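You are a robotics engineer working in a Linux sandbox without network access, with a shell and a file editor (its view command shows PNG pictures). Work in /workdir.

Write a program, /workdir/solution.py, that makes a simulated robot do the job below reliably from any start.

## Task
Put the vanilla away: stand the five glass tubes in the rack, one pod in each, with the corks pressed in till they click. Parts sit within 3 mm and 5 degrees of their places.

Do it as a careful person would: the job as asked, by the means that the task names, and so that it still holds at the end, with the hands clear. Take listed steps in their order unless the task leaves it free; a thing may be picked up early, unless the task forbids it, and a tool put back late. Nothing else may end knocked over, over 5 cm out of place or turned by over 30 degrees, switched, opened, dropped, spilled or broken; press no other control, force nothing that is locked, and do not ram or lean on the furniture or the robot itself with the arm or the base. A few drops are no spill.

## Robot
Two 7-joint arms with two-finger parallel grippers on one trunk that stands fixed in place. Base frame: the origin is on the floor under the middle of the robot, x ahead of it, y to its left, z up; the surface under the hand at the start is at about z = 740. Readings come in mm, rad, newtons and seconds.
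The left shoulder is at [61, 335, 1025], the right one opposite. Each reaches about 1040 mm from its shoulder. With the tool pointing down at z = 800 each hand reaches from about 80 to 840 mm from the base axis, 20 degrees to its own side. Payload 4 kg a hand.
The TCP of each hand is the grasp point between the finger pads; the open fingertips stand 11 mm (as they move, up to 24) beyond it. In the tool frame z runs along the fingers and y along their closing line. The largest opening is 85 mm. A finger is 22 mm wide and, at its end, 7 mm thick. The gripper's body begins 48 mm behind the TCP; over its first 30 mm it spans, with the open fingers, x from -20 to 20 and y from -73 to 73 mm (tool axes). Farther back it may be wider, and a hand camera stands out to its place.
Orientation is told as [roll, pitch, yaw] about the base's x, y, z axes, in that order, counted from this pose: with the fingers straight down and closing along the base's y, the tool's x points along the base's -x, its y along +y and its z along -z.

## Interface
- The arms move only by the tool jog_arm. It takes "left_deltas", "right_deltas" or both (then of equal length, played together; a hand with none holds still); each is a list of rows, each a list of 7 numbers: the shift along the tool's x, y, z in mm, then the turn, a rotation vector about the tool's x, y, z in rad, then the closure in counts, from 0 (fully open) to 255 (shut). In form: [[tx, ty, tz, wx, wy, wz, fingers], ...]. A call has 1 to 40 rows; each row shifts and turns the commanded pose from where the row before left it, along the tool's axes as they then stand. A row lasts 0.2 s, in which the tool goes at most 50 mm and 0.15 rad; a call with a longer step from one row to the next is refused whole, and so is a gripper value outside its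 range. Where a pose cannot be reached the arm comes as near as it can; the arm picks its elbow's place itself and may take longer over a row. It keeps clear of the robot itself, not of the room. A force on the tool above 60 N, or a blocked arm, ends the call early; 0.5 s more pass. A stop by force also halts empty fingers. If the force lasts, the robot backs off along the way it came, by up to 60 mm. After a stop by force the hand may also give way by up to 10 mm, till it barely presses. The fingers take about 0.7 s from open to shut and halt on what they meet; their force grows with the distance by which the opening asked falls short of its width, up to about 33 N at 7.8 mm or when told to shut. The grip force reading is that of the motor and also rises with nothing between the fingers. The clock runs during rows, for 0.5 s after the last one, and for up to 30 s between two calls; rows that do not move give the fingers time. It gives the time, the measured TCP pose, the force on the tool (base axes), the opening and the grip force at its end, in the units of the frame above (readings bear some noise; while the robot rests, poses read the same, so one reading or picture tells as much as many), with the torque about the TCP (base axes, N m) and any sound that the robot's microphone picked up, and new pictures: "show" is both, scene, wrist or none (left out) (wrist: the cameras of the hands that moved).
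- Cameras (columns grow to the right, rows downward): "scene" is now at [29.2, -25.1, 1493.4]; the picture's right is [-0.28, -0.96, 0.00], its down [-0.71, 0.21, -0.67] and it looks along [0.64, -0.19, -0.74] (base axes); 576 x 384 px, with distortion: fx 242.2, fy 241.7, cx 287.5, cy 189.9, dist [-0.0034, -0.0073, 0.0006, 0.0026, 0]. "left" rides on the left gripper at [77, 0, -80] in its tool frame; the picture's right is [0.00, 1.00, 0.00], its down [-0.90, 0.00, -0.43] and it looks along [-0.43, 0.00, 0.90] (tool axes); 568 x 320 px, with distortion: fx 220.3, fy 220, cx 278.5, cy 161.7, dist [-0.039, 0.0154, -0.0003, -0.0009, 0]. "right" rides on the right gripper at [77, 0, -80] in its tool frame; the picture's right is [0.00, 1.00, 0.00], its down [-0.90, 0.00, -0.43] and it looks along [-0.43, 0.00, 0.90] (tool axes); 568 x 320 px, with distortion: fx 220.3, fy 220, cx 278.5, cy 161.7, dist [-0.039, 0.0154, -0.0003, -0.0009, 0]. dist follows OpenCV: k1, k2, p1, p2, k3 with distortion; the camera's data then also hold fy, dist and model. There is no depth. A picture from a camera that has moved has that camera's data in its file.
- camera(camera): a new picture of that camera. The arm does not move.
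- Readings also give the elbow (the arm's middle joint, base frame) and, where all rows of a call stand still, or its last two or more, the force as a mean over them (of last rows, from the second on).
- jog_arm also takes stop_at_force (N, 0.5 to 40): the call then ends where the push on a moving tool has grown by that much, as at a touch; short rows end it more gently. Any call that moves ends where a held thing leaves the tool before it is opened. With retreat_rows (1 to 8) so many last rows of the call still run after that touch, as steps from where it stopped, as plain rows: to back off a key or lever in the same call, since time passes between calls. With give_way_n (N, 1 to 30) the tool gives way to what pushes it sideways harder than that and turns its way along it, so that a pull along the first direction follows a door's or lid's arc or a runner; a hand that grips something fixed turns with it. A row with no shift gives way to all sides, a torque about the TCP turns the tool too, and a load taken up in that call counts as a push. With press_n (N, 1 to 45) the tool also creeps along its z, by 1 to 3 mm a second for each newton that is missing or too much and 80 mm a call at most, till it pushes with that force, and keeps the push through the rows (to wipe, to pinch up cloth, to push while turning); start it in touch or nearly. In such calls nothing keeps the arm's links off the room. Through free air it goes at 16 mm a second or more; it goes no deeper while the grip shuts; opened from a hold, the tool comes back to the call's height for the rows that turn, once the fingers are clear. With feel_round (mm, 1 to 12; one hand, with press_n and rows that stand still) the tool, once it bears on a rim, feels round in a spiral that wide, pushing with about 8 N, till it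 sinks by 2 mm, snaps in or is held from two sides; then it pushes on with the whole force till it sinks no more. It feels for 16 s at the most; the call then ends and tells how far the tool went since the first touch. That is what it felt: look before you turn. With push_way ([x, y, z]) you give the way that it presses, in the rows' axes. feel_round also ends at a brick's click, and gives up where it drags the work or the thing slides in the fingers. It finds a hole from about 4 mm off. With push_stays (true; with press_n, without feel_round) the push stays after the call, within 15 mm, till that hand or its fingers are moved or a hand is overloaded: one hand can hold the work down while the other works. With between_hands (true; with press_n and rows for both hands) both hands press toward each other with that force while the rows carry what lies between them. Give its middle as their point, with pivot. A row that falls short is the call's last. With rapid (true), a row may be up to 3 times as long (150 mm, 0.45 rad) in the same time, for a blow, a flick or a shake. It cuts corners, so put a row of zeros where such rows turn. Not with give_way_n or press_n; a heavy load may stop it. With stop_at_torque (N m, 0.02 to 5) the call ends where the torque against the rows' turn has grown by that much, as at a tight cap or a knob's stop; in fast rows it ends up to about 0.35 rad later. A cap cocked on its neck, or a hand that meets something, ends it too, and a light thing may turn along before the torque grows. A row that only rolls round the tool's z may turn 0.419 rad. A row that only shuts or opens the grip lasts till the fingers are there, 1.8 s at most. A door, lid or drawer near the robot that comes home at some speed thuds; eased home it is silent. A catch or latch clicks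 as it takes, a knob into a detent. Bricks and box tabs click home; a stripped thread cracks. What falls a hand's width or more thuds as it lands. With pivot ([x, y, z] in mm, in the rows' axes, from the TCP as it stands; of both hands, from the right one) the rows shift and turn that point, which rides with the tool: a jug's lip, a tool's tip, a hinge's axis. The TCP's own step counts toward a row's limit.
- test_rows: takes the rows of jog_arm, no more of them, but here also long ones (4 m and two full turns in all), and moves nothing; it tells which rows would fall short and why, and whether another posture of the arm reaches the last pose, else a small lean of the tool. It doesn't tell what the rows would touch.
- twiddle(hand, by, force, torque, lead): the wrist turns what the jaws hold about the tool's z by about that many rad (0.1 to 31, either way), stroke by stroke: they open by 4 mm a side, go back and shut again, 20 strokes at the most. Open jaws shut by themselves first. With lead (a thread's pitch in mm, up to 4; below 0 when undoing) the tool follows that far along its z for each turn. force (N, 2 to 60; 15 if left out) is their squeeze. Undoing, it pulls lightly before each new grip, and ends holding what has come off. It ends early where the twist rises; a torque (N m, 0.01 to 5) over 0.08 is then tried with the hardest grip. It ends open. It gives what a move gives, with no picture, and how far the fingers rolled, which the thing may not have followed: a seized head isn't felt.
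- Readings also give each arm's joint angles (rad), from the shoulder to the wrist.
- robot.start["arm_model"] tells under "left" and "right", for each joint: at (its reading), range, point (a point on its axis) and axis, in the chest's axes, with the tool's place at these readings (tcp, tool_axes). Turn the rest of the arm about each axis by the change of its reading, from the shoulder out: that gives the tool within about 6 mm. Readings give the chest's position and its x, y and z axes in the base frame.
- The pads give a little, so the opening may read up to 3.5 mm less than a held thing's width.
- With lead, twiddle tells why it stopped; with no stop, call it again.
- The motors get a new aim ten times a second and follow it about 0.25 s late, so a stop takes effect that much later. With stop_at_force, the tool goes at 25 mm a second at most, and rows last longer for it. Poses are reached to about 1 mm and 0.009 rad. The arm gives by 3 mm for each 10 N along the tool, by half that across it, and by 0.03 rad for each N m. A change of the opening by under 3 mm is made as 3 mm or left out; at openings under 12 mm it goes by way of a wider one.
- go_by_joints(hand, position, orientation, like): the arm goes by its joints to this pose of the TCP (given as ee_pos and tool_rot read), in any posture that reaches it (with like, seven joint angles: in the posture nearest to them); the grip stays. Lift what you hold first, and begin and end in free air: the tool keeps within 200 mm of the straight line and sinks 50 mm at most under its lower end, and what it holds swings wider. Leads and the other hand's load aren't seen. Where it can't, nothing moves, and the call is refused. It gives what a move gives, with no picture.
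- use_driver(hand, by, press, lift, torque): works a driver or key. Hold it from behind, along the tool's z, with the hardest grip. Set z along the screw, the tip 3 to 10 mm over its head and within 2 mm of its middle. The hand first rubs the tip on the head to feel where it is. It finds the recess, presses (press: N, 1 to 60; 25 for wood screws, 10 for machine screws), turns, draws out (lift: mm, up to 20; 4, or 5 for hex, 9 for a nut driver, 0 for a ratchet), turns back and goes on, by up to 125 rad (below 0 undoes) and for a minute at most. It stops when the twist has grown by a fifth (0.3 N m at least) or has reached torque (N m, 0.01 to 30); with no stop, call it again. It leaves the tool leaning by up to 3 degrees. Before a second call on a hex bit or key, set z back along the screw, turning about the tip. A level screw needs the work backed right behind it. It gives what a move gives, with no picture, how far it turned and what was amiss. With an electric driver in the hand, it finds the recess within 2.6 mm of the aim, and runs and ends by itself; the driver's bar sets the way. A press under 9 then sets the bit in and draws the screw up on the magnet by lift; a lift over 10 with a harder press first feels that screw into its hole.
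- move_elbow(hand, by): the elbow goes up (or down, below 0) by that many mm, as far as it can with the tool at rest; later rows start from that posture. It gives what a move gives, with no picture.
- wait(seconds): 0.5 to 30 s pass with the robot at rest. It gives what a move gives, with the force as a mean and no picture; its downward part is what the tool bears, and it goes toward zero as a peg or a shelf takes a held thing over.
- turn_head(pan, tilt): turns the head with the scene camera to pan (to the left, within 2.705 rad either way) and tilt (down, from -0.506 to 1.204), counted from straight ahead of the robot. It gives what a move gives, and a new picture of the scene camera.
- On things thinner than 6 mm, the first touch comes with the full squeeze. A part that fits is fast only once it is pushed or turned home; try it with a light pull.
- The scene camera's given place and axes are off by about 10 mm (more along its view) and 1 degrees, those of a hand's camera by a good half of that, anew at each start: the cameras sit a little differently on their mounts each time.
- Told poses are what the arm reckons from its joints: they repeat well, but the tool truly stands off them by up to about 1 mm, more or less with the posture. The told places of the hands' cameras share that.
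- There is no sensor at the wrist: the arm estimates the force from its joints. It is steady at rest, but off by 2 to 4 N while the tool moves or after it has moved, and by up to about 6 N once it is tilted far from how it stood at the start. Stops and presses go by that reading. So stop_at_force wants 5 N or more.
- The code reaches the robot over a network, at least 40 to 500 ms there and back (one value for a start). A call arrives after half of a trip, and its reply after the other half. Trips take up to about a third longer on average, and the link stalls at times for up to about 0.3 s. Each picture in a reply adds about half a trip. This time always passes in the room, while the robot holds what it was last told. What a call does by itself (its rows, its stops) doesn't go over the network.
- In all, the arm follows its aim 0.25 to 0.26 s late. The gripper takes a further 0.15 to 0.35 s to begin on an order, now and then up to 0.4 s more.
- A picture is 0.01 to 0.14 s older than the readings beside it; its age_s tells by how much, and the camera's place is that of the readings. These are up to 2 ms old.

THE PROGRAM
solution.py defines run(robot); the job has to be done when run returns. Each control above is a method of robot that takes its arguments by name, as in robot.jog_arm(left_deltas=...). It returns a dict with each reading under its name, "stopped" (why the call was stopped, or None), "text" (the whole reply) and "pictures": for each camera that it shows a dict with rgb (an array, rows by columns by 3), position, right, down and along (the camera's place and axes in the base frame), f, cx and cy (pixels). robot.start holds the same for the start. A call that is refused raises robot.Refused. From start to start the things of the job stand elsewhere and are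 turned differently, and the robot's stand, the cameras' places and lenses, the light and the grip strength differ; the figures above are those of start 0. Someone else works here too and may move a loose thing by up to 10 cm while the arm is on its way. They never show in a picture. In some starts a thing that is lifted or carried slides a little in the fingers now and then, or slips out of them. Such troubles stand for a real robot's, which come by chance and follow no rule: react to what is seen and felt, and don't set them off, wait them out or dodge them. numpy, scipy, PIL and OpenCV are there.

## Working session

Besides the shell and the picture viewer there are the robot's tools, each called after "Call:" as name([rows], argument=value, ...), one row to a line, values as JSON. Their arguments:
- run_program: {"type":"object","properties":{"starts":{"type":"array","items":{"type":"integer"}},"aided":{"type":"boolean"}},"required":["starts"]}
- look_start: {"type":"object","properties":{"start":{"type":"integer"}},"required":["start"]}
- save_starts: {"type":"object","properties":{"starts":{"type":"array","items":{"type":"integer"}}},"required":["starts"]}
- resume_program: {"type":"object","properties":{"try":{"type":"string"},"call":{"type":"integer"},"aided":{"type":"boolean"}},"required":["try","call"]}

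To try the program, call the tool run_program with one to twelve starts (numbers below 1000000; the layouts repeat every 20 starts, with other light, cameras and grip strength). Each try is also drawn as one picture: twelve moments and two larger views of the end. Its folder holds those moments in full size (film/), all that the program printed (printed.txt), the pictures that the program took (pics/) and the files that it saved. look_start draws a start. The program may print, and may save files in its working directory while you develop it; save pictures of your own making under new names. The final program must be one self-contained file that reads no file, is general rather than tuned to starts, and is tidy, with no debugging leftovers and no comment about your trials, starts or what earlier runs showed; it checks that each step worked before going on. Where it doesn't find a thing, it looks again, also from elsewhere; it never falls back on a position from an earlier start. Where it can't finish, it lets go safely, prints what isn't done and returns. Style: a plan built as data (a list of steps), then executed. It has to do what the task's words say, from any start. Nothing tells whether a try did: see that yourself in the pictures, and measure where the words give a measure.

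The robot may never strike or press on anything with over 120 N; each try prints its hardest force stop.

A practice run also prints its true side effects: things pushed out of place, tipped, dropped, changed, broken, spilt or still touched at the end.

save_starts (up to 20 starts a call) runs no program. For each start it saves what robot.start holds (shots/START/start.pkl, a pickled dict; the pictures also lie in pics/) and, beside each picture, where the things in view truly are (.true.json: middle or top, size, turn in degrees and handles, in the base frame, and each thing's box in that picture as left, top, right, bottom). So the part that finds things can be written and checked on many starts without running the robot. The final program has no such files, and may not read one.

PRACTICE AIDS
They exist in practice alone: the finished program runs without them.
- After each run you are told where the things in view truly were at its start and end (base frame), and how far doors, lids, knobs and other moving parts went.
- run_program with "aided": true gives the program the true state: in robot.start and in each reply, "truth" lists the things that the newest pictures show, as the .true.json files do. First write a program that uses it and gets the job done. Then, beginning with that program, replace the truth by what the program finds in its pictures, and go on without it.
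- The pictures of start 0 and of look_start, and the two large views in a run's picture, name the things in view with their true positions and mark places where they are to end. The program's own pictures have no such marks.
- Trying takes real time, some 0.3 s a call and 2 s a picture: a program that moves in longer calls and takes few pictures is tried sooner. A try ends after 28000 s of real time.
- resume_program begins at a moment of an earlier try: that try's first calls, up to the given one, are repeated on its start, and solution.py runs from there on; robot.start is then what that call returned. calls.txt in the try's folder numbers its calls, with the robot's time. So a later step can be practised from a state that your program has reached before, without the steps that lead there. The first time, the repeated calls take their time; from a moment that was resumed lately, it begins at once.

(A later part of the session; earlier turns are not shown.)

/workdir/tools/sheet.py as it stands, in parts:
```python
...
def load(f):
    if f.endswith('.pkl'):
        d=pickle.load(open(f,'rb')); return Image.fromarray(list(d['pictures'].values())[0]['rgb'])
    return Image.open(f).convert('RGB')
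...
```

```bash
cd /workdir && cat src/x_aided.py
```

```text
import pickle
KIND = {'glass tube': 'tube', 'whole vanilla pod': 'pod', 'cork stopper': 'cork', 'tube rack': 'rack'}
class Spy:
    def __init__(s, robot):
        s.r, s.start, s.Refused = robot, robot.start, robot.Refused; s.n = 0; s.truth = robot.start.get('truth'); s.last = dict(robot.start); s.tag = ''; s.shots = []; s.rel = {}
    def __getattr__(s, name):
        def call(**kw):
            rep = getattr(s.r, name)(**kw); s.n += 1
            s.last.update({k: v for k, v in rep.items() if k != 'pictures'})
            side = kw.get('hand') or kw.get('camera') or ('left' if 'left_deltas' in kw else 'right')
            if name == 'camera':
                pic = dict(rep['pictures'][side]); pic['png'] = cv2.imencode('.png', pic.pop('rgb'))[1]
                pickle.dump(dict(pic=pic, cam=side, tag=s.tag, truth=rep.get('truth'), readings={k: v for k, v in s.last.items() if k not in ('text', 'truth', 'arm_model')}), open(f'v{s.n:04d}_{s.tag}_{side}.pkl', 'wb'))
            elif name != 'test_rows':
                print(s.n, rep['time_s'], name[:3], side[0], s.tag, len(kw.get(side + '_deltas', [])), rep[side + '_ee_pos'], 'w', rep[side + '_width'], 'F', rep[side + '_wrist_force'], np.round(rep[side + '_joint angles'], 2).tolist(), (rep['stopped'] or '')[:110], {k: v for k, v in rep.items() if k == 'heard' or 'short' in k or 'reach' in k} or '')
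            T = rep.get('truth')
            if T and s.truth and len(T) == len(s.truth):
                for i, (a, b) in enumerate(zip(s.truth, T)):
                    held = None
                    for h in SIDES:
                        p = np.array(s.last[h + '_ee_pos']); R = Rotation.from_euler('xyz', s.last[h + '_tool_rot']).as_matrix() @ TOOL_AT_REST
                        loc = R.T @ (b['centre'] - p)
                        if s.last[h + '_grasp_force'] > 5 and s.last[h + '_width'] > 2 and np.linalg.norm(loc) < 70 and abs(loc[1]) < 8 and b['name'] != 'tube rack' and abs(s.last[h + '_width'] - b['size'][0]) < 3: held = (loc, angle(R[:, 0], UP))
                    if held:
                        if i not in s.rel or dist(s.rel[i], held[0]) > 1.6 or abs(b['tilt'] - a['tilt']) > 1: print('      HELD' if i not in s.rel or dist(s.rel[i], held[0]) <= 1.6 else '      SLID', i, KIND[b['name']], held[0].round(1), 'tilt', b['tilt'], 'tool x from up %.1f' % held[1]); s.rel[i] = held[0]
                    else:
                        s.rel.pop(i, None)
                        if dist(a['centre'], b['centre']) > 1.8 or abs(a['tilt'] - b['tilt']) > 1: print('      MOVED', i, KIND[b['name']], a['centre'], a['yaw'], a['tilt'], '->', b['centre'], b['yaw'], b['tilt'])
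            if T and len(T) == 16: s.truth = T
            return rep
        return call

class Job:
    def __init__(s, robot):
        s.robot = robot; s.arms = {h: Arm(robot, h) for h in SIDES}; s.skip = set(); s.refresh()
    def refresh(s):
        s.parts = []
        for i, t in enumerate(s.robot.truth):
            k = KIND[t['name']]; c = np.array(t['centre'])
            if k == 'rack': s.rack = Rack(at_height(c, TABLE), t['yaw'] + 90); continue
            a = math.radians(t['tilt']); c[2] = np.mean(t['foot_top_z'])
            P = Part(k, c, heading(t['yaw'] + 90) * math.sin(a) + UP * math.cos(a)); P.i = i; s.parts.append(P)
    def loose(s, kind):
        s.refresh(); return [P for P in s.parts if P.kind == kind and P.centre[2] < 790 and P.i not in s.skip]
    def obstacles(s, arm, but=None):
        other = s.arms['left' if arm.side == 'right' else 'right']
        return [s.rack] + [P for P in s.parts if but is None or P.i != but.i] + other.limbs()
    def shot(s, cam, tag):
        s.robot.tag = tag; s.robot.camera(camera=cam)
    def travel(s, arm, p, R, but=None):
        s.refresh(); obs = s.obstacles(arm, but); cloud = arm.cloud()
        for h in np.arange(min(p[2], arm.aim[0][2]), 1130, 20):
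            way = arm.sweep(p, R, h)
            if way and clearance(way[1], cloud, obs) > 18 and min((a + cloud @ B.T)[:, 2].min() for a, B in way[1]) > 795: break
        else: raise Setback('no way')
        r = arm.follow(way[0] + way[1] + way[2])
        if r: raise Setback(r)
        q = posture(arm.side, p, R)
        print('     planned', q.round(2).tolist(), 'miss', np.round(arm.miss(), 3), 'h', h)
        if arm.miss()[0] > 5 or arm.miss()[1] > .04: arm.by_joints(p, R, q)
        if abs(arm.read('joint angles')[2] + .7) > .75: arm.by_joints(p, R, q)
    def watch(s, side, hole, tag):
        arm = s.arms[side]; o = OUTWARD[side]
        R = tool_axes(s.rack.normal - o * 50, 40, o * 90)
        cam = hole - heading(s.rack.normal - o * 45) * 185 + UP * 190
        s.robot.tag = 'watch'; arm.opening = 10; s.travel(arm, cam - R @ [77, 0, -80], R)
    def park(s, side):
        s.robot.tag = 'park'; s.travel(s.arms[side], np.array([470, OUTWARD[side] * 420, 1000.0]), tool_axes(0, 15))
    def pick(s, arm, kind, choose):
        for _ in range(4):
            P = choose(); s.robot.tag = 'look_' + kind
            view = tool_axes(0, 15); v = within_reach(arm.side, at_height(P.centre, 880) + [0, 0, 0], view)
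            g = s.grasp(arm, P)
            if g is None: s.skip.add(P.i); raise Setback('no grasp')
            p, R, w = g; arm.opening = w
            s.travel(arm, within_reach(arm.side, p + UP * 70, R), R); s.shot(arm.side, 'pre_' + kind)
            Q = [Q for Q in s.loose(kind) if Q.i == P.i][0]
            if dist(Q.centre, P.centre) < 2: break
        r = arm.slide(p, step=25)
        if r: raise Setback(r)
        s.shot(arm.side, 'at_' + kind)
        s.robot.tag = 'grip'
        if arm.grip(0) < 3: raise Setback('empty')
        arm.held = P.to_tool(*arm.pose()); return P
    def grasp(s, arm, P):
        obs = s.obstacles(arm, P); az = azimuth(P.axis); opts = []
        if P.kind == 'cork':
            if P.axis[2] < .9: return None
            for tilt in (12, 0):
                for a in (0, 30, -30, 60, -60, 90, -90):
                    R = tool_axes(a, tilt); opts.append((P.along(6) - R[:, 2] * PINCH, R, 38))
        else:
            for roll in (0, 8, -8, 14, -14):
                R = turn(P.axis, roll) @ tool_axes(az, 0); opts.append((P.along(25 if P.kind == 'tube' else 27) - R[:, 2] * PINCH, R, 35 if P.kind == 'tube' else 22))
        for need in (6, 3):
            for p, R, w in opts:
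                if posture(arm.side, p, R) is not None and clearance([(p, R), (p + UP * 20, R), (p + UP * 45, R)], hand_cloud(w), obs) > need: return p, R, w
    def over(s, arm, foot, azs):
        for az in azs:
            H = arm.held; tilt = 90 - math.degrees(math.atan2(-H.axis[2], H.axis[0]))
            R = tool_axes(az, tilt); p = foot - R @ H.foot
            if posture(arm.side, p, R) is not None and posture(arm.side, p - UP * (20 if H.kind == 'cork' else 80), R) is not None: return p, R
        raise Setback('no place')
    def item(s, kind, k):
        side = 'left' if kind == 'tube' else 'right'; o = OUTWARD[side]; arm = s.arms[side]; eye = 'right' if kind == 'tube' else 'left'
        if not s.loose(kind): return
        P = s.pick(arm, kind, lambda: min(s.loose(kind), key=lambda P: o * P.centre[1]))
        s.robot.tag = 'lift'
        r = arm.slide(within_reach(side, arm.aim[0] + UP * 45, arm.aim[1]))
        if r: raise Setback(r)
        s.shot(side, 'lifted_' + kind)
        level = RACK_TOP if kind == 'tube' else MOUTH
        azs = [s.rack.normal - o * a for a in ((45, 55, 65, 75) if kind != 'cork' else (40, 55, 20))]
        s.watch(eye, s.rack.hole(k, level if kind != 'cork' else level - 50), kind)
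        s.robot.tag = 'carry'; s.travel(arm, *s.over(arm, s.rack.hole(k, level + 22), azs), but=P)
        s.shot(side, 'held_' + kind); s.shot(eye, 'seen_' + kind)
        s.refresh(); Q = [Q for Q in s.parts if Q.i == P.i][0]
        s.robot.tag = 'insert'
        p, R = arm.aim; off = at_height(s.rack.hole(k) - Q.centre, 0) if Q.axis[2] > .9995 else np.zeros(3)
        if np.linalg.norm(off) < 1.5: off *= 0
        r = arm.slide(p + off - UP * 14)
        if r: raise Setback(r)
        p = arm.aim[0]
        if kind == 'tube': arm.slide(p - UP * 82, step=10, stop_at_force=7)
        if kind == 'pod': arm.slide(at_height(p, 935), step=10, stop_at_force=7)
        if kind == 'cork':
            arm.slide(p - UP * 23, step=4, stop_at_force=7)
            for _ in range(7):
                arm.slide(arm.aim[0] - UP * (8 if _ == 0 else 3), step=3)
                if 'snap' in arm.reply.get('heard', ''): break
            arm.aim = (arm.aim[0], R); arm.slide(at_height(arm.aim[0], arm.pose()[0][2] + 1))
        s.robot.tag = 'release'; arm.held = None; arm.grip({'tube': 32, 'pod': 18, 'cork': 35}[kind])
        arm.slide(arm.aim[0] + (UP * 45 if kind == 'cork' else -R[:, 2] * 40 + UP * 10))
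        s.shot(side, 'placed_' + kind)
        if k in (1, 3): s.shot(eye, 'after_' + kind)

def run(robot):
    np.set_printoptions(suppress=True)
    robot = Spy(robot); J = Job(robot); L, Rr = J.arms['left'], J.arms['right']
    for side in SIDES:
        robot.tag = 'start'; A = J.arms[side]
        J.travel(A, np.array([520, OUTWARD[side] * 290, 1020.0]), tool_axes(0, 20)); J.shot(side, 'survey')
    J.shot('scene', 'survey')
    for side in SIDES:
        A = J.arms[side]; o = OUTWARD[side]; c = J.rack.hole(2)
        for az, tilt, roll, d in ((-o * 20, 15, 0, 230), (-o * 40, 20, o * 80, 230), (-o * 30, 20, -o * 70, 230), (-o * 50, 60, 0, 210)):
            R = tool_axes(az, tilt, roll); look = R @ unit([-.3, 0, .95]); robot.tag = 'calib'
            p = c - look * d - R @ [77, 0, -80]
            if posture(side, p, R) is None: print('   no posture', az, tilt, roll); continue
            try: J.travel(A, p, R); J.shot(side, 'calib')
            except Setback as e: print('SETBACK', e)
        J.park(side)
    for kind, order in (('tube', range(5)), ('pod', range(4, -1, -1)), ('cork', range(5))):
        for k in order:
            for attempt in range(2):
                try: J.item(kind, k); break
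                except Setback as e:
                    print('SETBACK', kind, k, e)
                    for cam in ('scene', 'left', 'right'): J.shot(cam, 'trouble')
                    A = L if kind == 'tube' else Rr
                    if A.read('width') > 3 and A.held is not None: print('holding; quit'); return
                    A.held = None; A.grip(30); A.slide(A.aim[0] + UP * 30)
        J.park('left'); J.park('right')
        for cam in ('scene', 'right'): J.shot(cam, 'done_' + kind)
    print([(KIND[t['name']], t['centre'], t['tilt']) for t in robot.truth])
```

```bash
cd /workdir && cat tools/lib.py tools/fake.py tools/vv.py; ls /tmp/*.py; cat /tmp/h1.py; cat /tmp/f6.py
```

```text
import sys,glob,json,time,os; sys.path.insert(0,'/workdir/tools')
from vv import *
for _f in sorted(glob.glob('/workdir/src/[a-w]_*.py')): exec(compile(open(_f).read(),_f,'exec'))
np.set_printoptions(suppress=True,precision=2,linewidth=200)
RUNS=[2,3,4,5,7,8,9,10,11,12,13]
def files(n,pat): return sorted(glob.glob(f'/workdir/runs/008_start{n}/v*_{pat}.pkl'))
def true_rack(d):
    t=[t for t in d['truth'] if t['name']=='tube rack'][0]; return Fixture('rack',at_height(t['centre'],TABLE),t['yaw']+90)
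def draw(view,edges_list,scale=3,crop=None,gain=None):
    im=view.rgb.copy(); 
    if crop is not None: x0,y0,x1,y1=crop; im=im[y0:y1,x0:x1]
    else: x0=y0=0
    if gain is None: gain=min(2.5,230/np.percentile(im,98))
    im=cv2.resize(np.clip(im*gain,0,255).astype(np.uint8),None,fx=scale,fy=scale,interpolation=cv2.INTER_CUBIC)
    for e,col in edges_list:
        for p in view.project(e[:,0] if e.ndim==3 else e):
            q=(p-[x0,y0]+.5)*scale-.5
            if np.abs(q).max()<5000: cv2.circle(im,(int(round(q[0]*8)),int(round(q[1]*8))),9,col,-1,cv2.LINE_AA,3)
    return im
def around(view,P,r):
    u,v=view.project(np.array(P,float)); u=int(np.clip(u,r,view.size[0]-r)); v=int(np.clip(v,r,view.size[1]-r)); return (u-r,v-r,u+r,v+r)
def tool_pose(d,side):
    r=d['readings']; return np.array(r[side+'_ee_pos']),Rotation.from_euler('xyz',r[side+'_tool_rot']).as_matrix()@TOOL_AT_REST
def mounts(): return pickle.load(open('/workdir/out/mounts.pkl','rb'))
def plane_img(v,o,u,w,ur,wr,res):
    a=np.arange(ur[0],ur[1],res); b=np.arange(wr[0],wr[1],res)
    return lookup(v.rgb,v.project(np.array(o,float)+a[None,:,None]*u+b[:,None,None]*w))
def gridded(im,ur,vr,res,step=10,gain=None):
    if gain is None: gain=230/np.percentile(im,99)
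    im=np.ascontiguousarray(np.clip(im*gain,0,255).astype(np.uint8))
    for u in range(int(np.ceil(ur[0]/step))*step,int(np.ceil(ur[1])),step):
        x=int(round((u-ur[0])/res)); im[:,x:x+1][::4]=(0,255,255); cv2.putText(im,str(u),(x+1,10),0,0.36,(255,255,0))
    for v in range(int(np.ceil(vr[0]/step))*step,int(np.ceil(vr[1])),step):
        y=int(round((v-vr[0])/res)); im[y:y+1,::4]=(0,255,255); cv2.putText(im,str(v),(1,y-1),0,0.36,(255,255,0))
    return im
def hand_view(d,mount=np.zeros(6)):
    return View(d['pic'],d['cam'],tool_pose(d,d['cam']),d['readings'][d['cam']+'_width'],mount)
KIND = {'glass tube': 'tube', 'whole vanilla pod': 'pod', 'cork stopper': 'cork'}
def true_parts(d,kind=None):
    out=[]
    for t in d['truth']:
        k=KIND.get(t['name'])
        if k and kind in (None,k):
            c=np.array(t['centre']); a=math.radians(t['tilt']); c[2]=np.mean(t['foot_top_z']); out.append((k,c,heading(t['yaw']+90)*math.sin(a)+UP*math.cos(a),t))
    return out
def tp(P):
    k,c,a,t=P; return Part.resting(k,c,t['yaw']+90,t['tilt'])
def fit_part(P,views,spread,reaches=(3,3,2,2,1.2,1.2,.8,.8)):
    seen=[v.sees(P.edges(v.eye)[:,0],[P]) for v in views]
    x=align(views,lambda x:[P.shifted(x).edges(v.eye)[s] for v,s in zip(views,seen)],spread,reaches); Q=P.shifted(x)
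    return Q,x,[float(v.support(Q.edges(v.eye)[s]).mean()) for v,s in zip(views,seen)]
# kinematic stand-in for dry runs of the motion code (no physics)
import sys, json, pickle, numpy as np, os
sys.path.insert(0,'/workdir/tools'); import kin
from scipy.spatial.transform import Rotation as Rot
R0=np.diag([-1.,1,-1])
class Refused(Exception): pass
class Fake:
    Refused=Refused
    def __init__(s,n):
        s.start=pickle.load(open(f'/workdir/shots/{n}/start.pkl','rb'))
        s.T=json.load(open(f'/workdir/shots/{n}/pics/000_scene.true.json'))['things']; s.start['truth']=json.loads(json.dumps(s.T))
        s.q={h:np.array(s.start[h+'_joint angles']) for h in ('left','right')}; s.cmd={h:list(kin.fk(h,s.q[h])[:2]) for h in s.q}; s.w={h:85. for h in s.q}; s.t=0; s.held={}
        for h in s.q: s.cmd[h]=[np.array(s.start[h+'_ee_pos']),Rot.from_euler('xyz',s.start[h+'_tool_rot']).as_matrix()@R0]
    def rep(s):
        r={'stopped':None,'time_s':round(s.t,1),'text':'','pictures':{}}
        for h in s.q:
            P,R,pts,_=kin.fk(h,s.q[h])
            r.update({h+'_ee_pos':P.round(1).tolist(),h+'_tool_rot':Rot.from_matrix(R@R0).as_euler('xyz').tolist(),h+'_width':s.w[h],h+'_grasp_force':0,h+'_wrist_force':[0,0,0],h+'_joint angles':s.q[h].tolist(),h+'_elbow':pts[3].tolist()})
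            if h in s.held:
                t,c,a=s.held[h]; c=P+R@c; a=R@a; t['centre']=c.round(1).tolist(); t['tilt']=round(np.degrees(np.arccos(min(1,a[2])))); t['foot_top_z']=[c[2],c[2]]; t['yaw']=np.degrees(np.arctan2(a[1],a[0]))-90
        r['truth']=json.loads(json.dumps(s.T)); return r
    def camera(s,camera): r=s.rep(); r['pictures']={camera:s.start['pictures'][camera]}; return r
    def jog_arm(s,**kw):
        h='left' if 'left_deltas' in kw else 'right'; rows=kw[h+'_deltas']; assert 1<=len(rows)<=40
        for r in rows:
            assert np.linalg.norm(r[:3])<=50 and np.linalg.norm(r[3:6])<=.15,r
            p,R=s.cmd[h]; s.cmd[h]=[p+R@r[:3],R@Rot.from_rotvec(r[3:6]).as_matrix()]
            s.q[h]=kin.ik(h,*s.cmd[h],s.q[h],it=15)[0]; s.t+=.2
        s.t+=.6; w=85*(1-rows[-1][6]/255); p,R=s.cmd[h]
        if w==0 and h not in s.held:
            t=min(s.T,key=lambda t:np.linalg.norm(t['centre']-p)); a=np.radians([t['tilt'],t['yaw']+90])
            s.held[h]=(t,R.T@(t['centre']-p),R.T@[np.sin(a[0])*np.cos(a[1]),np.sin(a[0])*np.sin(a[1]),np.cos(a[0])]); s.w[h]=t['size'][0]
        if w>0:
            if h in s.held:
                t=s.held.pop(h)[0]; z={'g':838,'w':829,'c':920}[t['name'][0]]; t['centre'][2]=z; t['foot_top_z']=[z,z]
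            s.w[h]=w
        r=s.rep()
        if h in s.held and s.held[h][0]['name'][0]=='c' and 850<s.held[h][0]['centre'][2]<915: r['heard']='snap'
        return r
    def go_by_joints(s,hand,position,orientation,like):
        s.cmd[hand]=[np.array(position),Rot.from_euler('xyz',orientation).as_matrix()@R0]; s.q[hand]=kin.ik(hand,*s.cmd[hand],like)[0]; s.t+=3; return s.rep()
if __name__=='__main__':
    import runpy,warnings; warnings.simplefilter('ignore')
    os.makedirs('/tmp/fk',exist_ok=True); os.chdir('/tmp/fk')
    runpy.run_path('/workdir/solution.py')['run'](Fake(int(sys.argv[1])))
import sys,pickle,numpy as np,cv2,glob
from PIL import Image, ImageDraw
def lv(f):
    d=pickle.load(open(f,'rb')); p=d['pic']; p['rgb']=cv2.imdecode(p['png'],cv2.IMREAD_COLOR); return d
def sheet(out,ims,cols=2,scale=1.5,names=None):
    ims=[Image.fromarray(np.ascontiguousarray(i)) for i in ims]
    w=int(max(i.width for i in ims)*scale); h=int(max(i.height for i in ims)*scale)
    W=Image.new('RGB',(w*cols,h*((len(ims)+cols-1)//cols)))
    for k,im in enumerate(ims):
        if scale!=1: im=im.resize((int(im.width*scale),int(im.height*scale)),Image.BICUBIC)
        if names: ImageDraw.Draw(im).text((3,3),names[k],fill=(255,255,0))
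        W.paste(im,((k%cols)*w,(k//cols)*h))
    W.save(out)
if __name__=='__main__':
    a=sys.argv[1:]; crop=None
    if a[3].startswith('c='): crop=tuple(map(int,a.pop(3)[2:].split(',')))
    ims=[lv(f)['pic']['rgb'] if f.endswith('.pkl') else np.array(Image.open(f).convert('RGB')) for f in a[3:]]
    if crop: ims=[i[crop[1]:crop[3],crop[0]:crop[2]] for i in ims]
    sheet(a[0],ims,int(a[1]),float(a[2]),[f.replace('runs/','') for f in a[3:]])
/tmp/c3.py
/tmp/c4.py
/tmp/cal0.py
/tmp/cal1.py
/tmp/cal2.py
/tmp/f1.py
/tmp/f2.py
/tmp/f3.py
/tmp/f4.py
/tmp/f5.py
/tmp/f6.py
/tmp/g1.py
/tmp/h1.py
/tmp/p1.py
/tmp/p2.py
/tmp/p3.py
/tmp/p4.py
/tmp/p5.py
/tmp/p6.py
exec(open('/workdir/tools/lib.py').read())
M=mounts(); rng=np.random.default_rng(0); ims=[]
def in_hand(P,views,R,pivot,solids):
    best=[]
    for a in ((-8,-4,0,4,8) if P.kind!='cork' else (-10,0,10)):
        Q=P.shifted(np.r_[0,0,0,R[:,1]*a]); Q=Q.shifted(np.r_[P.along(pivot)-Q.along(pivot),0,0,0])
        s,Q=nudge(Q,sightings(Q,views,solids),grid((R[:,0],8,1),(R[:,2],6,1))); best.append((s,Q))
    Q=max(best,key=lambda e:e[0])[1]
    B=np.zeros((6,6)); B[:3,:3]=R.T; B[3:,3:]=R.T
    Q=fit(Q,sightings(Q,views,solids),[3,.5,3,.3,3,.3 if P.kind!='pod' else 2],B)
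    return Q,[supports(Q,[s]).mean() for s in sightings(Q,views,solids)]
for kind,side,eye,pv in (('tube','left','right',25),('pod','right','left',27),('cork','right','left',6)):
    E={1:[],2:[]}; S={1:[],2:[]}
    for n in RUNS:
        for f,g in list(zip(files(n,f'held_{kind}_{side}'),files(n,f'seen_{kind}_{eye}')))[:5]:
            d=lv(f); own=hand_view(d,M[n,side]); obs=hand_view(lv(g),M[n,eye]); p,R=tool_pose(d,side)
            k,c,a,t=min(true_parts(d,kind),key=lambda P:dist(P[1],p))
            if a[2]<.99: continue
            sd=R[:,1]*(1 if np.cross(R[:,0],-R[:,2])@R[:,1]<0 else -1)
            T=Part(kind,c,a,unit(sd-a*(a@sd)))
            if kind=='pod':
                T=max((Part(kind,c,a,s*T.side) for s in (1,-1)),key=lambda Q:supports(Q,sightings(Q,[own])).mean())
            P=T.shifted(np.r_[R[:,0]*rng.uniform(-4,4)+R[:,2]*rng.uniform(-3,3),0,0,0]); Q=P.shifted(np.r_[0,0,0,R[:,1]*rng.uniform(-5,5)]); P=Q.shifted(np.r_[P.along(pv)-Q.along(pv),0,0,0])
            w=d['readings'][side+'_width']/2
            pads=[Limb(p+R@[0,s*(w+5),16],p+R@[0,s*(w+10),-40],13) for s in (1,-1)]
            for m,views in ((1,[own]),(2,[own,obs])):
                Q,s=in_hand(P,views,R,pv,[]); h=unit(at_height(R[:,2],0))
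                E[m].append([(Q.foot-T.foot)@h,(Q.foot-T.foot)@R[:,1],(Q.foot-T.foot)[2],(Q.axis-T.axis)@h*57]); S[m].append((s+[0,0])[:m])
                if m==2 and len(E[m]) in (3,17,33): ims+=[draw(v,[(Q.edges(v.eye)[k],(0,255,0))],2 if kind!='cork' else 5,around(v,Q.centre,100 if kind!='cork' else 40)) for v,k in sightings(Q,views)]
    for m in E: e=np.array(E[m]); print(kind,m,'mean',e.mean(0),'sd',e.std(0),'max',np.abs(e).max(0),'support',np.mean(S[m],0),np.min(S[m],0))
sheet('out/a.png',ims,6,.75)
exec(open('/workdir/tools/lib.py').read())
M=mounts(); ims=[]
for n in map(int,sys.argv[1:]):
    t=time.time()
    S=[hand_view(lv(f)) for s in SIDES for f in files(n,'survey_'+s)]; C=[hand_view(lv(f)) for s in SIDES for f in files(n,'calib_'+s)]
    D=lv(files(n,'survey_scene')[0]); T=true_rack(D); sc=Scene()
    g=sc.guesses(S,'rack')[0]; R={h:calibrate([v for v in C if v.side==h],g) for h in SIDES}; m={h:R[h][0] for h in R}; rack=Fixture('rack',(R['left'][1].centre+R['right'][1].centre)/2,(R['left'][1].normal+R['right'][1].normal)/2); print([round(float(r[2]),2) for r in R.values()],R['left'][1].centre-R['right'][1].centre,end=' ')
    print(n,'rough',g.centre-T.centre,'cal',rack.centre-T.centre,round(rack.normal-T.normal,2),'dmount',np.abs(m['left']-M[n,'left']).max().round(2),np.abs(m['right']-M[n,'right']).max().round(2),[round(float(supports(rack,sightings(rack,[v])).mean()),2) for v in C],'%.0fs'%(time.time()-t))
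    for v in S: v.remount(m[v.side])
    sc.fixtures['rack']=rack
    bf=best_fit; log=[]
    def best_fit(*a,**k):
        r=bf(*a,**k)
        if isinstance(r[0],Fixture): print('   ',r[0].kind,r[0].centre,round(r[0].normal,1),round(r[1],2),end='')
        return r
    SEEN['card']=0
    sc.take_stock(S+C,[]); best_fit=bf; print()
    for kind in RESTS:
        TT=true_parts(D,kind); print('   ',kind,['%.0f,%.0f'%min((dist(P.centre,t[1]),angle(P.axis,t[2])) for t in TT) for P in sc.loose if P.kind==kind],end='')
    print('%.0fs'%(time.time()-t))
```

```bash
cd /workdir && head -c 5000 runs/008_start2/printed.txt; ls runs/008_start2 | head -30; grep -n -i "cork\|snap" runs/008_start2/printed.txt | sed -n 1,10p
```

```text
1 5.7 jog l start 25 [519.9, 289.6, 1020.0] w 85.2 F [0.0, -2.0, 0.8] [-0.13, 0.18, -0.28, 1.82, 0.14, 0.81, -0.22]  
     planned [-0.87, 0.41, -1.35, 1.83, 0.66, 0.97, -0.71] miss [0.412 0.004] h 998.9
3 11.7 jog r start 25 [519.7, -290.4, 1019.7] w 85.2 F [0.4, -0.1, -1.3] [0.12, 0.16, 0.02, 1.83, 0.04, 0.8, -0.13]  
     planned [-0.87, 0.41, -1.35, 1.83, 0.66, 0.97, -0.71] miss [0.583 0.003] h 1020.0
6 14.0 jog l calib 6 [581.8, 60.9, 960.3] w 85.2 F [0.2, -2.3, 0.8] [0.27, 0.58, -0.38, 1.41, 0.33, 0.94, -0.38]  
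     planned [0.03, 0.67, -0.82, 1.43, 0.65, 1.04, -0.61] miss [1.067 0.007] h 960.5734585005208
8 17.7 jog l calib 14 [590.2, 83.7, 959.1] w 85.2 F [-0.2, -2.8, 0.1] [-0.14, 0.68, -0.89, 1.51, 0.61, 0.88, 1.23]  
     planned [-0.14, 0.64, -0.87, 1.54, 0.56, 0.85, 1.25] miss [0.892 0.005] h 958.4620719517383
10 23.0 jog l calib 22 [575.5, 65.0, 958.1] w 85.2 F [-0.1, -2.2, -1.2] [0.4, 0.49, -0.09, 1.58, 0.04, 0.73, -1.2]  
     planned [-0.08, 0.62, -0.88, 1.57, 0.68, 0.87, -1.7] miss [0.892 0.004] h 958.0163639976756
12 26.9 jog l calib 14 [551.3, 131.2, 876.8] w 85.2 F [-1.3, -5.3, -0.6] [-0.34, 0.77, -0.43, 2.27, 0.86, -0.73, 0.1]  
     planned [-0.54, 0.86, -0.72, 2.29, 0.65, -0.58, 0.39] miss [1.088 0.005] h 876.207580794759
14 30.3 jog l park 11 [470.0, 419.4, 1000.7] w 85.2 F [-1.0, -2.7, 0.5] [-1.21, 0.38, -1.24, 1.87, 0.44, 0.92, -0.19]  
     planned [-1.3, 0.41, -1.39, 1.89, 0.51, 0.95, -0.28] miss [0.922 0.006] h 876.207580794759
15 32.6 jog r calib 8 [581.8, 32.5, 960.6] w 85.2 F [1.0, 0.1, -0.3] [0.59, 0.67, -0.1, 1.21, 0.18, 1.02, -0.39]  
     planned [0.28, 0.76, -0.74, 1.22, 0.66, 1.14, -0.69] miss [0.487 0.005] h 960.5734585005208
17 36.4 jog r calib 14 [590.3, 9.8, 958.5] w 85.2 F [1.0, 1.9, 0.4] [0.22, 0.67, -0.59, 1.36, 0.44, 0.87, 1.23]  
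     planned [0.11, 0.71, -0.79, 1.38, 0.6, 0.92, 1.11] miss [0.157 0.002] h 958.4620719517383
19 41.9 jog r calib 22 [575.7, 28.8, 958.0] w 85.2 F [1.0, 0.4, 0.1] [0.72, 0.59, 0.17, 1.4, -0.09, 0.82, -1.25]  
     planned [0.19, 0.7, -0.79, 1.39, 0.7, 0.96, -1.81] miss [0.62  0.001] h 958.0163639976756
20 45.1 go_ r calib 0 [575.7, 28.2, 958.1] w 85.2 F [-0.4, 0.4, -0.2] [0.2, 0.72, -0.78, 1.37, 0.72, 0.96, -1.8]  
22 49.2 jog r calib 14 [551.8, -38.5, 876.6] w 85.2 F [0.2, 0.3, 0.9] [0.38, 0.72, 0.17, 2.26, 0.73, -0.99, -0.22]  
     planned [-0.24, 0.86, -0.72, 2.25, 0.28, -0.66, 0.53] miss [0.62  0.005] h 876.207580794759
23 52.3 go_ r calib 0 [551.3, -38.0, 876.0] w 85.2 F [-0.8, 0.1, -0.6] [-0.24, 0.88, -0.71, 2.23, 0.3, -0.66, 0.53]  
25 55.5 jog r park 11 [469.7, -419.9, 1000.1] w 85.2 F [1.0, 1.8, -0.4] [-0.93, 0.22, -0.79, 1.87, 0.15, 0.86, 0.09]  
     planned [-1.3, 0.41, -1.39, 1.89, 0.51, 0.95, -0.28] miss [0.332 0.004] h 876.207580794759
26 58.4 jog l look_tube 7 [657.8, 248.1, 851.6] w 35.5 F [-0.4, -1.4, 1.8] [-0.2, 1.0, -0.78, 1.14, 0.68, 1.25, -0.52]  
     planned [-0.15, 0.94, -0.65, 1.15, 0.55, 1.21, -0.46] miss [1.239 0.007] h 850.5
28 60.7 jog l pre_tube 3 [657.8, 246.9, 781.6] w 35.5 F [-0.8, -1.4, 1.3] [-0.19, 1.09, -0.75, 1.2, 0.74, 1.12, -0.57]  
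30 62.2 jog l grip 1 [657.9, 247.1, 780.5] w 24.0 F [0.0, -0.9, 1.3] [-0.19, 1.09, -0.75, 1.2, 0.74, 1.12, -0.57]  
      HELD 9 tube [-24.9  -0.3  14.5] tilt 90 tool x from up 89.9
31 63.2 jog l lift 2 [657.9, 247.1, 825.9] w 24.0 F [0.0, -2.8, -1.1] [-0.21, 1.04, -0.8, 1.16, 0.72, 1.21, -0.55]  
33 67.7 jog r watch 18 [547.1, -180.4, 956.9] w 10.0 F [0.0, -2.1, -0.4] [-0.76, 0.6, -1.17, 2.07, 0.92, 0.25, 1.3]  
     planned [-0.75, 0.52, -1.12, 2.1, 0.62, 0.2, 1.56] miss [0.782 0.004] h 956.7164445504818
34 73.1 jog l carry 21 [599.6, -36.9, 954.5] w 23.6 F [-2.7, -5.5, -2.4] [-0.08, 1.07, -0.55, 2.06, 0.7, -1.2, 0.31]  
      HELD 9 tube [-25.5  -0.3  13.9] tilt 0 tool x from up 0.0
     planned [-0.11, 1.07, -0.59, 2.08, 0.69, -1.18, 0.35] miss [0.697 0.004] h 965.5
37 74.4 jog l insert 1 [599.5, -36.9, 940.8] w 23.6 F [-2.0, -4.3, -2.1] [-0.07, 1.1, -0.53, 2.05, 0.71, -1.22, 0.32]  
38 78.7 jog l insert 9 [599.3, -37.0, 863.1] w 23.6 F [-1.1, -5.2, -0.2] [-0.05, 1.3, -0.48, 1.98, 0.78, -1.3, 0.39] stopped in row 9 (left hand): the force on the tool changed by as much as was asked; the commanded pose now li 
39 80.0 jog l release 1 [599.3, -37.0, 863.0] w 32.4 F [-1.7, -4.9, -0.5] [-0.05, 1.3, -0.48, 1.98, 0.78, -1.3, 0.39]  
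40 81.8 jog l release 2 [576.2, -4.5, 872.7] w 32.4 F [-2.5, -5.9, -1.7] [-0.11, 1.28, -0.46, 2.09, 0.83, -1.36, 0.43]  
42 87.2 jog l look_tube 18 [658.8, 303.0, 850.5] w 35.5 F [1.1, -1.1, 0.7] [-0.2, 0.92, -0.52, 1.16, 0.45, 1.17, -0.3]  
     planned [-0.25, 0.94, -0.65, 1.17, 0.55, 1.2, -0.37] miss [0.597 0.006] h 890.5
44 88.8 jog l pre_tube 3 [659.6, 303.0, 780.3] w 35.5 F [0.9, -1.8, -1.2] [-0.19, 1.02, -0.5, 1.22, 0.5, 1.03, -0.34]  
46 90.3 jog l grip 1 [659.2, 303.0, 781.1] w 24.0 F [1.4, -1.4, -0.2] [-0.19, 1.01, -0.5, 1.22, 0.5, 1.03, -0.34]  
      HELD 7 tube [-25.2  -0.4  15.2] tilt 90 tool x from up 90.1
47 91.3 jog l liftcalls.txt
film
film.png
pics
printed.txt
solution.py
v0002_survey_left.pkl
v0004_survey_right.pkl
v0005_survey_scene.pkl
v0007_calib_left.pkl
v0009_calib_left.pkl
v0011_calib_left.pkl
v0013_calib_left.pkl
v0016_calib_right.pkl
v0018_calib_right.pkl
v0021_calib_right.pkl
v0024_calib_right.pkl
v0027_pre_tube_left.pkl
v0029_at_tube_left.pkl
v0032_lifted_tube_left.pkl
v0035_held_tube_left.pkl
v0036_seen_tube_right.pkl
v0041_placed_tube_left.pkl
v0043_pre_tube_left.pkl
v0045_at_tube_left.pkl
v0048_lifted_tube_left.pkl
v0051_held_tube_left.pkl
v0052_seen_tube_right.pkl
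v0057_placed_tube_left.pkl
v0058_after_tube_right.pkl
191:199 324.0 jog r look_cork 12 [732.5, -31.2, 843.2] w 37.9 F [-0.2, 0.5, -1.0] [0.27, 1.17, -0.69, 0.7, 0.78, 1.26, -0.74]  
193:201 325.6 jog r pre_cork 3 [732.6, -31.2, 773.0] w 37.9 F [0.7, 0.9, -0.3] [0.26, 1.25, -0.68, 0.77, 0.83, 1.13, -0.79]  
195:      HELD 12 cork [-0.5 -0.2 19.4] tilt 0 tool x from up 78.1
206:214 342.0 jog r insert 1 [606.1, -48.4, 937.9] w 26.4 F [-1.3, -1.3, 22.0] [0.02, 0.83, -0.92, 1.29, 0.75, 1.12, -0.43]  {'heard': 'snap'}
212:219 348.3 jog r look_cork 7 [441.6, -79.4, 843.4] w 37.9 F [1.1, 1.1, -0.3] [0.2, 0.63, -0.68, 1.93, 0.84, 0.72, -1.41]  
214:221 349.9 jog r pre_cork 3 [441.8, -79.9, 773.2] w 37.9 F [0.6, 0.5, 0.0] [0.3, 0.75, -0.52, 1.98, 1.04, 0.56, -1.6]  
216:      HELD 11 cork [ 1.3 -0.8 19.6] tilt 0 tool x from up 78.1
228:235 363.9 jog r insert 1 [612.3, -2.8, 938.4] w 26.4 F [-0.7, -0.9, 20.0] [0.14, 0.88, -0.89, 1.16, 0.76, 1.17, -0.45]  {'heard': 'snap'}
232:241 370.1 jog r look_cork 8 [516.9, -179.0, 852.5] w 38.4 F [0.5, 1.0, 1.0] [-0.11, 0.65, -0.71, 1.86, 0.79, 0.72, -1.05]  
234:243 371.6 jog r pre_cork 3 [516.1, -178.6, 783.1] w 38.4 F [0.7, 1.3, 0.8] [-0.01, 0.75, -0.56, 1.92, 0.96, 0.55, -1.21]  
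```

```bash
cd /workdir && sed -n 188,236p runs/008_start2/printed.txt | cut -c1-230; sed -n 112,130p runs/008_start2/printed.txt | cut -c1-230; python -c "
import json
d=json.load(open('shots/4/pics/000_scene.true.json'))
for t in d['things'][:18]: print(t)
print([k for k in d])
"
```

```text
     planned [-1.3, 0.41, -1.39, 1.89, 0.51, 0.95, -0.28] miss [1.578 0.005] h 1000.0
196 320.4 jog r park 14 [467.7, -419.1, 1000.6] w 18.0 F [0.6, 2.0, 0.5] [-1.2, 0.36, -1.22, 1.87, 0.41, 0.91, -0.17]  
     planned [-1.3, 0.41, -1.39, 1.89, 0.51, 0.95, -0.28] miss [2.542 0.005] h 945.0795523717885
199 324.0 jog r look_cork 12 [732.5, -31.2, 843.2] w 37.9 F [-0.2, 0.5, -1.0] [0.27, 1.17, -0.69, 0.7, 0.78, 1.26, -0.74]  
     planned [0.29, 1.13, -0.57, 0.72, 0.66, 1.22, -0.7] miss [0.622 0.007] h 843.1940664102733
201 325.6 jog r pre_cork 3 [732.6, -31.2, 773.0] w 37.9 F [0.7, 0.9, -0.3] [0.26, 1.25, -0.68, 0.77, 0.83, 1.13, -0.79]  
203 327.1 jog r grip 1 [732.5, -31.1, 773.1] w 26.4 F [0.7, 0.9, -0.2] [0.26, 1.25, -0.68, 0.77, 0.83, 1.13, -0.79]  
      HELD 12 cork [-0.5 -0.2 19.4] tilt 0 tool x from up 78.1
204 328.1 jog r lift 2 [732.2, -30.9, 818.2] w 26.4 F [1.0, 0.8, -1.5] [0.26, 1.2, -0.69, 0.73, 0.79, 1.21, -0.76]  
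206 333.1 jog l watch 20 [592.2, 97.3, 998.1] w 9.2 F [-0.7, -3.9, -1.6] [-0.46, 0.61, -0.94, 1.72, 0.02, 0.5, 2.34]  
     planned [-0.48, 0.58, -0.96, 1.74, 0.0, 0.5, 2.34] miss [1.467 0.003] h 996.7164445504818
207 335.6 jog r carry 9 [604.7, -50.8, 973.3] w 26.4 F [1.6, 0.9, 0.5] [0.03, 0.81, -0.94, 1.2, 0.71, 1.23, -0.38]  
     planned [0.09, 0.72, -0.76, 1.23, 0.54, 1.17, -0.29] miss [1.107 0.004] h 958.1940664102733
210 337.1 jog r insert 1 [604.8, -49.2, 959.0] w 26.4 F [1.3, 1.6, 0.1] [0.03, 0.82, -0.93, 1.23, 0.72, 1.2, -0.39]  
211 339.0 jog r insert 6 [605.4, -49.0, 939.9] w 26.4 F [0.3, 1.0, 6.7] [0.02, 0.84, -0.93, 1.27, 0.75, 1.15, -0.42]  
      MOVED 10 pod [609.0, -51.0, 829.0] -54.0 4 -> [611.0, -51.0, 829.0] -54.0 4
212 340.3 jog r insert 3 [605.6, -48.7, 939.5] w 26.4 F [-0.6, -0.1, 16.6] [0.02, 0.84, -0.93, 1.28, 0.75, 1.14, -0.42]  
213 341.1 jog r insert 1 [605.9, -48.2, 939.2] w 26.4 F [-1.5, -0.8, 20.7] [0.02, 0.84, -0.93, 1.28, 0.75, 1.13, -0.42]  
214 342.0 jog r insert 1 [606.1, -48.4, 937.9] w 26.4 F [-1.3, -1.3, 22.0] [0.02, 0.83, -0.92, 1.29, 0.75, 1.12, -0.43]  {'heard': 'snap'}
215 343.6 jog r insert 1 [604.0, -49.7, 938.3] w 26.4 F [1.3, 1.6, 0.4] [0.02, 0.84, -0.92, 1.27, 0.74, 1.14, -0.42]  
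      MOVED 9 tube [609.0, -47.0, 838.0] -146.0 1 -> [607.0, -48.0, 838.0] -146.0 0
      MOVED 10 pod [611.0, -50.0, 829.0] -54.0 4 -> [609.0, -51.0, 829.0] -54.0 4
216 344.7 jog r release 1 [604.1, -49.8, 938.3] w 35.2 F [1.1, 1.6, 0.3] [0.02, 0.84, -0.92, 1.27, 0.74, 1.14, -0.41]  
217 345.7 jog r release 2 [603.9, -49.7, 983.2] w 35.2 F [1.5, 0.9, -0.9] [0.02, 0.8, -0.96, 1.19, 0.72, 1.25, -0.38]  
219 348.3 jog r look_cork 7 [441.6, -79.4, 843.4] w 37.9 F [1.1, 1.1, -0.3] [0.2, 0.63, -0.68, 1.93, 0.84, 0.72, -1.41]  
     planned [0.08, 0.68, -0.87, 1.94, 0.97, 0.82, -1.52] miss [2.569 0.006] h 923.1940664102733
221 349.9 jog r pre_cork 3 [441.8, -79.9, 773.2] w 37.9 F [0.6, 0.5, 0.0] [0.3, 0.75, -0.52, 1.98, 1.04, 0.56, -1.6]  
223 351.5 jog r grip 1 [441.7, -79.8, 772.9] w 26.4 F [0.6, 0.5, 0.0] [0.31, 0.75, -0.52, 1.98, 1.04, 0.56, -1.61]  
      HELD 11 cork [ 1.3 -0.8 19.6] tilt 0 tool x from up 78.1
224 352.5 jog r lift 2 [441.6, -80.4, 818.9] w 26.4 F [0.8, 1.6, -1.7] [0.24, 0.66, -0.62, 1.95, 0.91, 0.66, -1.47]  
226 353.9 jog l watch 2 [598.7, 144.3, 996.9] w 9.2 F [0.0, -4.6, -0.3] [-0.59, 0.64, -0.98, 1.71, -0.0, 0.55, 2.45]  
     planned [-0.58, 0.59, -0.95, 1.73, -0.09, 0.56, 2.51] miss [0.783 0.005] h 996.7164445504818
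227 356.6 jog r carry 10 [609.6, -3.0, 972.1] w 26.4 F [0.0, 1.3, 0.0] [0.15, 0.86, -0.92, 1.09, 0.74, 1.28, -0.42]  
     planned [0.21, 0.78, -0.71, 1.1, 0.55, 1.22, -0.32] miss [1.507 0.006] h 978.1940664102733
230 357.9 jog r insert 1 [610.9, -3.3, 958.4] w 26.4 F [0.3, 0.6, 0.1] [0.14, 0.87, -0.92, 1.11, 0.74, 1.25, -0.43]  
231 359.9 jog r insert 6 [610.9, -3.1, 940.3] w 26.4 F [1.0, 0.4, 1.9] [0.14, 0.89, -0.9, 1.14, 0.75, 1.2, -0.44] stopped in row 6 (right hand): the force on the tool changed by as much as was asked; the commanded pose now l 
      MOVED 8 pod [616.0, -3.0, 829.0] -54.0 5 -> [618.0, -3.0, 829.0] -54.0 5
232 361.1 jog r insert 3 [611.3, -2.7, 940.0] w 26.4 F [0.7, -0.2, 10.9] [0.14, 0.88, -0.9, 1.15, 0.75, 1.19, -0.44]  
233 362.0 jog r insert 1 [611.7, -2.5, 939.8] w 26.4 F [0.1, -0.8, 14.9] [0.14, 0.88, -0.9, 1.16, 0.75, 1.18, -0.45]  
234 362.9 jog r insert 1 [611.9, -2.2, 939.7] w 26.4 F [-0.3, -1.1, 17.5] [0.14, 0.88, -0.89, 1.16, 0.75, 1.18, -0.45]  
235 363.9 jog r insert 1 [612.3, -2.8, 938.4] w 26.4 F [-0.7, -0.9, 20.0] [0.14, 0.88, -0.89, 1.16, 0.76, 1.17, -0.45]  {'heard': 'snap'}
236 364.9 jog r insert 1 [611.1, -4.0, 938.9] w 26.4 F [1.8, 1.2, -0.9] [0.14, 0.88, -0.89, 1.15, 0.74, 1.2, -0.44]  
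237 366.1 jog r release 1 [611.1, -3.9, 939.0] w 35.2 F [1.5, 1.2, -0.4] [0.14, 0.88, -0.89, 1.15, 0.74, 1.2, -0.44]  
238 367.2 jog r release 2 [610.6, -3.8, 984.5] w 35.2 F [1.1, 1.4, -1.6] [0.16, 0.84, -0.9, 1.06, 0.7, 1.3, -0.39]  
241 370.1 jog r look_cork 8 [516.9, -179.0, 852.5] w 38.4 F [0.5, 1.0, 1.0] [-0.11, 0.65, -0.71, 1.86, 0.79, 0.72, -1.05]  
     planned [-0.2, 0.68, -0.86, 1.88, 0.9, 0.79, -1.15] miss [2.297 0.007] h 953.1940664102733
243 371.6 jog r pre_cork 3 [516.1, -178.6, 783.1] w 38.4 F [0.7, 1.3, 0.8] [-0.01, 0.75, -0.56, 1.92, 0.96, 0.55, -1.21]  
245 373.3 jog r grip 1 [516.3, -178.6, 782.9] w 26.8 F [0.4, 1.4, 0.2] [-0.01, 0.75, -0.56, 1.92, 0.96, 0.55, -1.21]  
      HELD 13 cork [ 1.8 -0.6 19.7] tilt 0 tool x from up 78.3
119 197.1 jog l watch 21 [621.5, 287.0, 1046.4] w 9.2 F [-2.0, -3.7, -1.6] [-0.9, 1.21, -1.87, 1.47, 0.98, 1.24, 1.93]  
     planned [-0.81, 0.59, -0.9, 1.5, -0.2, 0.92, 2.78] miss [0.417 0.007] h 1000.0
120 201.2 go_ l watch 0 [622.0, 287.1, 1046.8] w 9.2 F [-0.1, -4.4, -1.5] [-0.8, 0.62, -0.91, 1.48, -0.18, 0.92, 2.77]  
121 206.5 jog r carry 19 [626.1, 134.3, 1033.6] w 7.6 F [-0.4, -0.6, -1.4] [0.7, 0.78, -0.04, 1.94, -0.11, -1.16, 0.07]  
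      HELD 2 pod [-25.5  -0.1  14.8] tilt 1 tool x from up 0.2
     planned [0.28, 0.91, -0.68, 1.95, -0.1, -1.22, 0.56] miss [1.077 0.004] h 1023.5
124 207.9 jog r insert 1 [626.5, 134.2, 1019.1] w 7.6 F [-0.9, 0.0, -0.2] [0.7, 0.82, -0.04, 1.94, -0.11, -1.19, 0.07]  
125 211.9 jog r insert 9 [626.2, 133.7, 935.2] w 7.6 F [-0.5, 0.3, 0.4] [0.7, 1.02, -0.03, 1.91, -0.09, -1.36, 0.05]  
126 213.2 jog r release 1 [626.2, 133.7, 935.5] w 18.0 F [-0.6, 0.3, 0.5] [0.7, 1.02, -0.03, 1.91, -0.09, -1.36, 0.05]  
      MOVED 2 pod [638.0, 142.0, 909.0] -54.0 1 -> [641.0, 138.0, 829.0] -54.0 4
127 215.0 jog r release 2 [594.2, 110.6, 944.8] w 18.0 F [-0.1, 1.8, -2.1] [0.71, 0.98, -0.04, 2.05, -0.1, -1.46, 0.04]  
129 220.1 jog r look_pod 18 [689.1, -211.4, 847.9] w 22.1 F [0.0, -0.2, -0.7] [0.15, 0.97, -0.09, 0.96, 0.08, 1.23, -0.23]  
     planned [-0.04, 1.02, -0.61, 0.95, 0.53, 1.3, -0.46] miss [1.153 0.003] h 968.5
131 221.6 jog r pre_pod 3 [688.8, -211.3, 778.5] w 22.1 F [0.3, 0.8, -0.2] [0.15, 1.04, -0.08, 1.02, 0.08, 1.08, -0.23]  
133 223.3 jog r grip 1 [688.5, -211.4, 778.1] w 7.6 F [0.1, 0.7, -0.5] [0.15, 1.04, -0.08, 1.02, 0.08, 1.08, -0.23]  
      HELD 4 pod [-25.5  -0.3  14.2] tilt 90 tool x from up 90.1
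134 224.3 jog r lift 2 [688.2, -210.3, 823.6] w 7.6 F [0.9, 0.6, -1.2] [0.15, 0.99, -0.08, 0.99, 0.07, 1.17, -0.23]  
136 225.7 jog l watch 2 [614.3, 240.6, 1046.7] w 9.2 F [0.0, -3.1, -1.5] [-0.74, 0.58, -0.91, 1.54, -0.18, 0.84, 2.7]  
     planned [-0.77, 0.57, -0.95, 1.56, -0.18, 0.83, 2.69] miss [0.944 0.002] h 1046.7164445504818
{'name': 'tube rack', 'centre': [612.0, 72.0, 784.0], 'size': [270.0, 90.0, 88.0], 'yaw': -96.0, 'tilt': 0, 'foot_top_z': [740.0, 828.0], 'box': [237, 160, 330, 207]}
{'name': 'glass tube', 'centre': [608.0, 482.0, 766.0], 'size': [24.0, 23.0, 160.0], 'yaw': -90.0, 'tilt': 90, 'foot_top_z': [755.0, 778.0], 'box': [142, 157, 166, 199]}
{'name': 'whole vanilla pod', 'centre': [685.0, -158.0, 764.0], 'size': [9.0, 5.0, 134.0], 'yaw': -100.0, 'tilt': 90, 'foot_top_z': [762.0, 767.0], 'box': [354, 156, 360, 187]}
{'name': 'glass tube', 'centre': [608.0, 426.0, 766.0], 'size': [24.0, 23.0, 160.0], 'yaw': -90.0, 'tilt': 90, 'foot_top_z': [755.0, 778.0], 'box': [160, 158, 182, 201]}
{'name': 'whole vanilla pod', 'centre': [677.0, -206.0, 764.0], 'size': [9.0, 5.0, 134.0], 'yaw': -100.0, 'tilt': 90, 'foot_top_z': [762.0, 767.0], 'box': [370, 158, 375, 190]}
{'name': 'glass tube', 'centre': [608.0, 370.0, 766.0], 'size': [24.0, 23.0, 160.0], 'yaw': -90.0, 'tilt': 90, 'foot_top_z': [755.0, 778.0], 'box': [178, 163, 198, 202]}
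{'name': 'whole vanilla pod', 'centre': [669.0, -253.0, 764.0], 'size': [9.0, 5.0, 134.0], 'yaw': -100.0, 'tilt': 90, 'foot_top_z': [762.0, 767.0], 'box': [386, 161, 390, 192]}
{'name': 'glass tube', 'centre': [608.0, 314.0, 766.0], 'size': [24.0, 23.0, 160.0], 'yaw': -90.0, 'tilt': 90, 'foot_top_z': [755.0, 778.0], 'box': [196, 161, 216, 203]}
{'name': 'whole vanilla pod', 'centre': [661.0, -300.0, 764.0], 'size': [9.0, 5.0, 134.0], 'yaw': -100.0, 'tilt': 90, 'foot_top_z': [762.0, 767.0], 'box': [402, 163, 406, 196]}
{'name': 'glass tube', 'centre': [608.0, 258.0, 766.0], 'size': [24.0, 23.0, 160.0], 'yaw': -90.0, 'tilt': 90, 'foot_top_z': [755.0, 778.0], 'box': [215, 161, 233, 204]}
{'name': 'whole vanilla pod', 'centre': [653.0, -348.0, 764.0], 'size': [9.0, 5.0, 134.0], 'yaw': -100.0, 'tilt': 90, 'foot_top_z': [762.0, 767.0], 'box': [419, 166, 422, 199]}
{'name': 'cork stopper', 'centre': [549.0, -301.0, 763.0], 'size': [27.0, 27.0, 27.0], 'yaw': 115.0, 'tilt': 0, 'foot_top_z': [750.0, 777.0], 'box': [405, 203, 416, 214]}
{'name': 'cork stopper', 'centre': [428.0, -399.0, 753.0], 'size': [27.0, 27.0, 27.0], 'yaw': -173.0, 'tilt': 0, 'foot_top_z': [740.0, 767.0], 'box': [449, 245, 461, 257]}
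{'name': 'cork stopper', 'centre': [584.0, -389.0, 753.0], 'size': [27.0, 27.0, 27.0], 'yaw': 153.0, 'tilt': 0, 'foot_top_z': [740.0, 767.0], 'box': [433, 197, 444, 208]}
{'name': 'cork stopper', 'centre': [450.0, 14.0, 753.0], 'size': [27.0, 27.0, 27.0], 'yaw': -85.0, 'tilt': 0, 'foot_top_z': [740.0, 767.0], 'box': [294, 227, 304, 238]}
{'name': 'cork stopper', 'centre': [654.0, -104.0, 753.0], 'size': [27.0, 27.0, 27.0], 'yaw': 4.0, 'tilt': 69, 'foot_top_z': [731.0, 775.0], 'box': [335, 174, 345, 183]}
['time_s', 'things']
```

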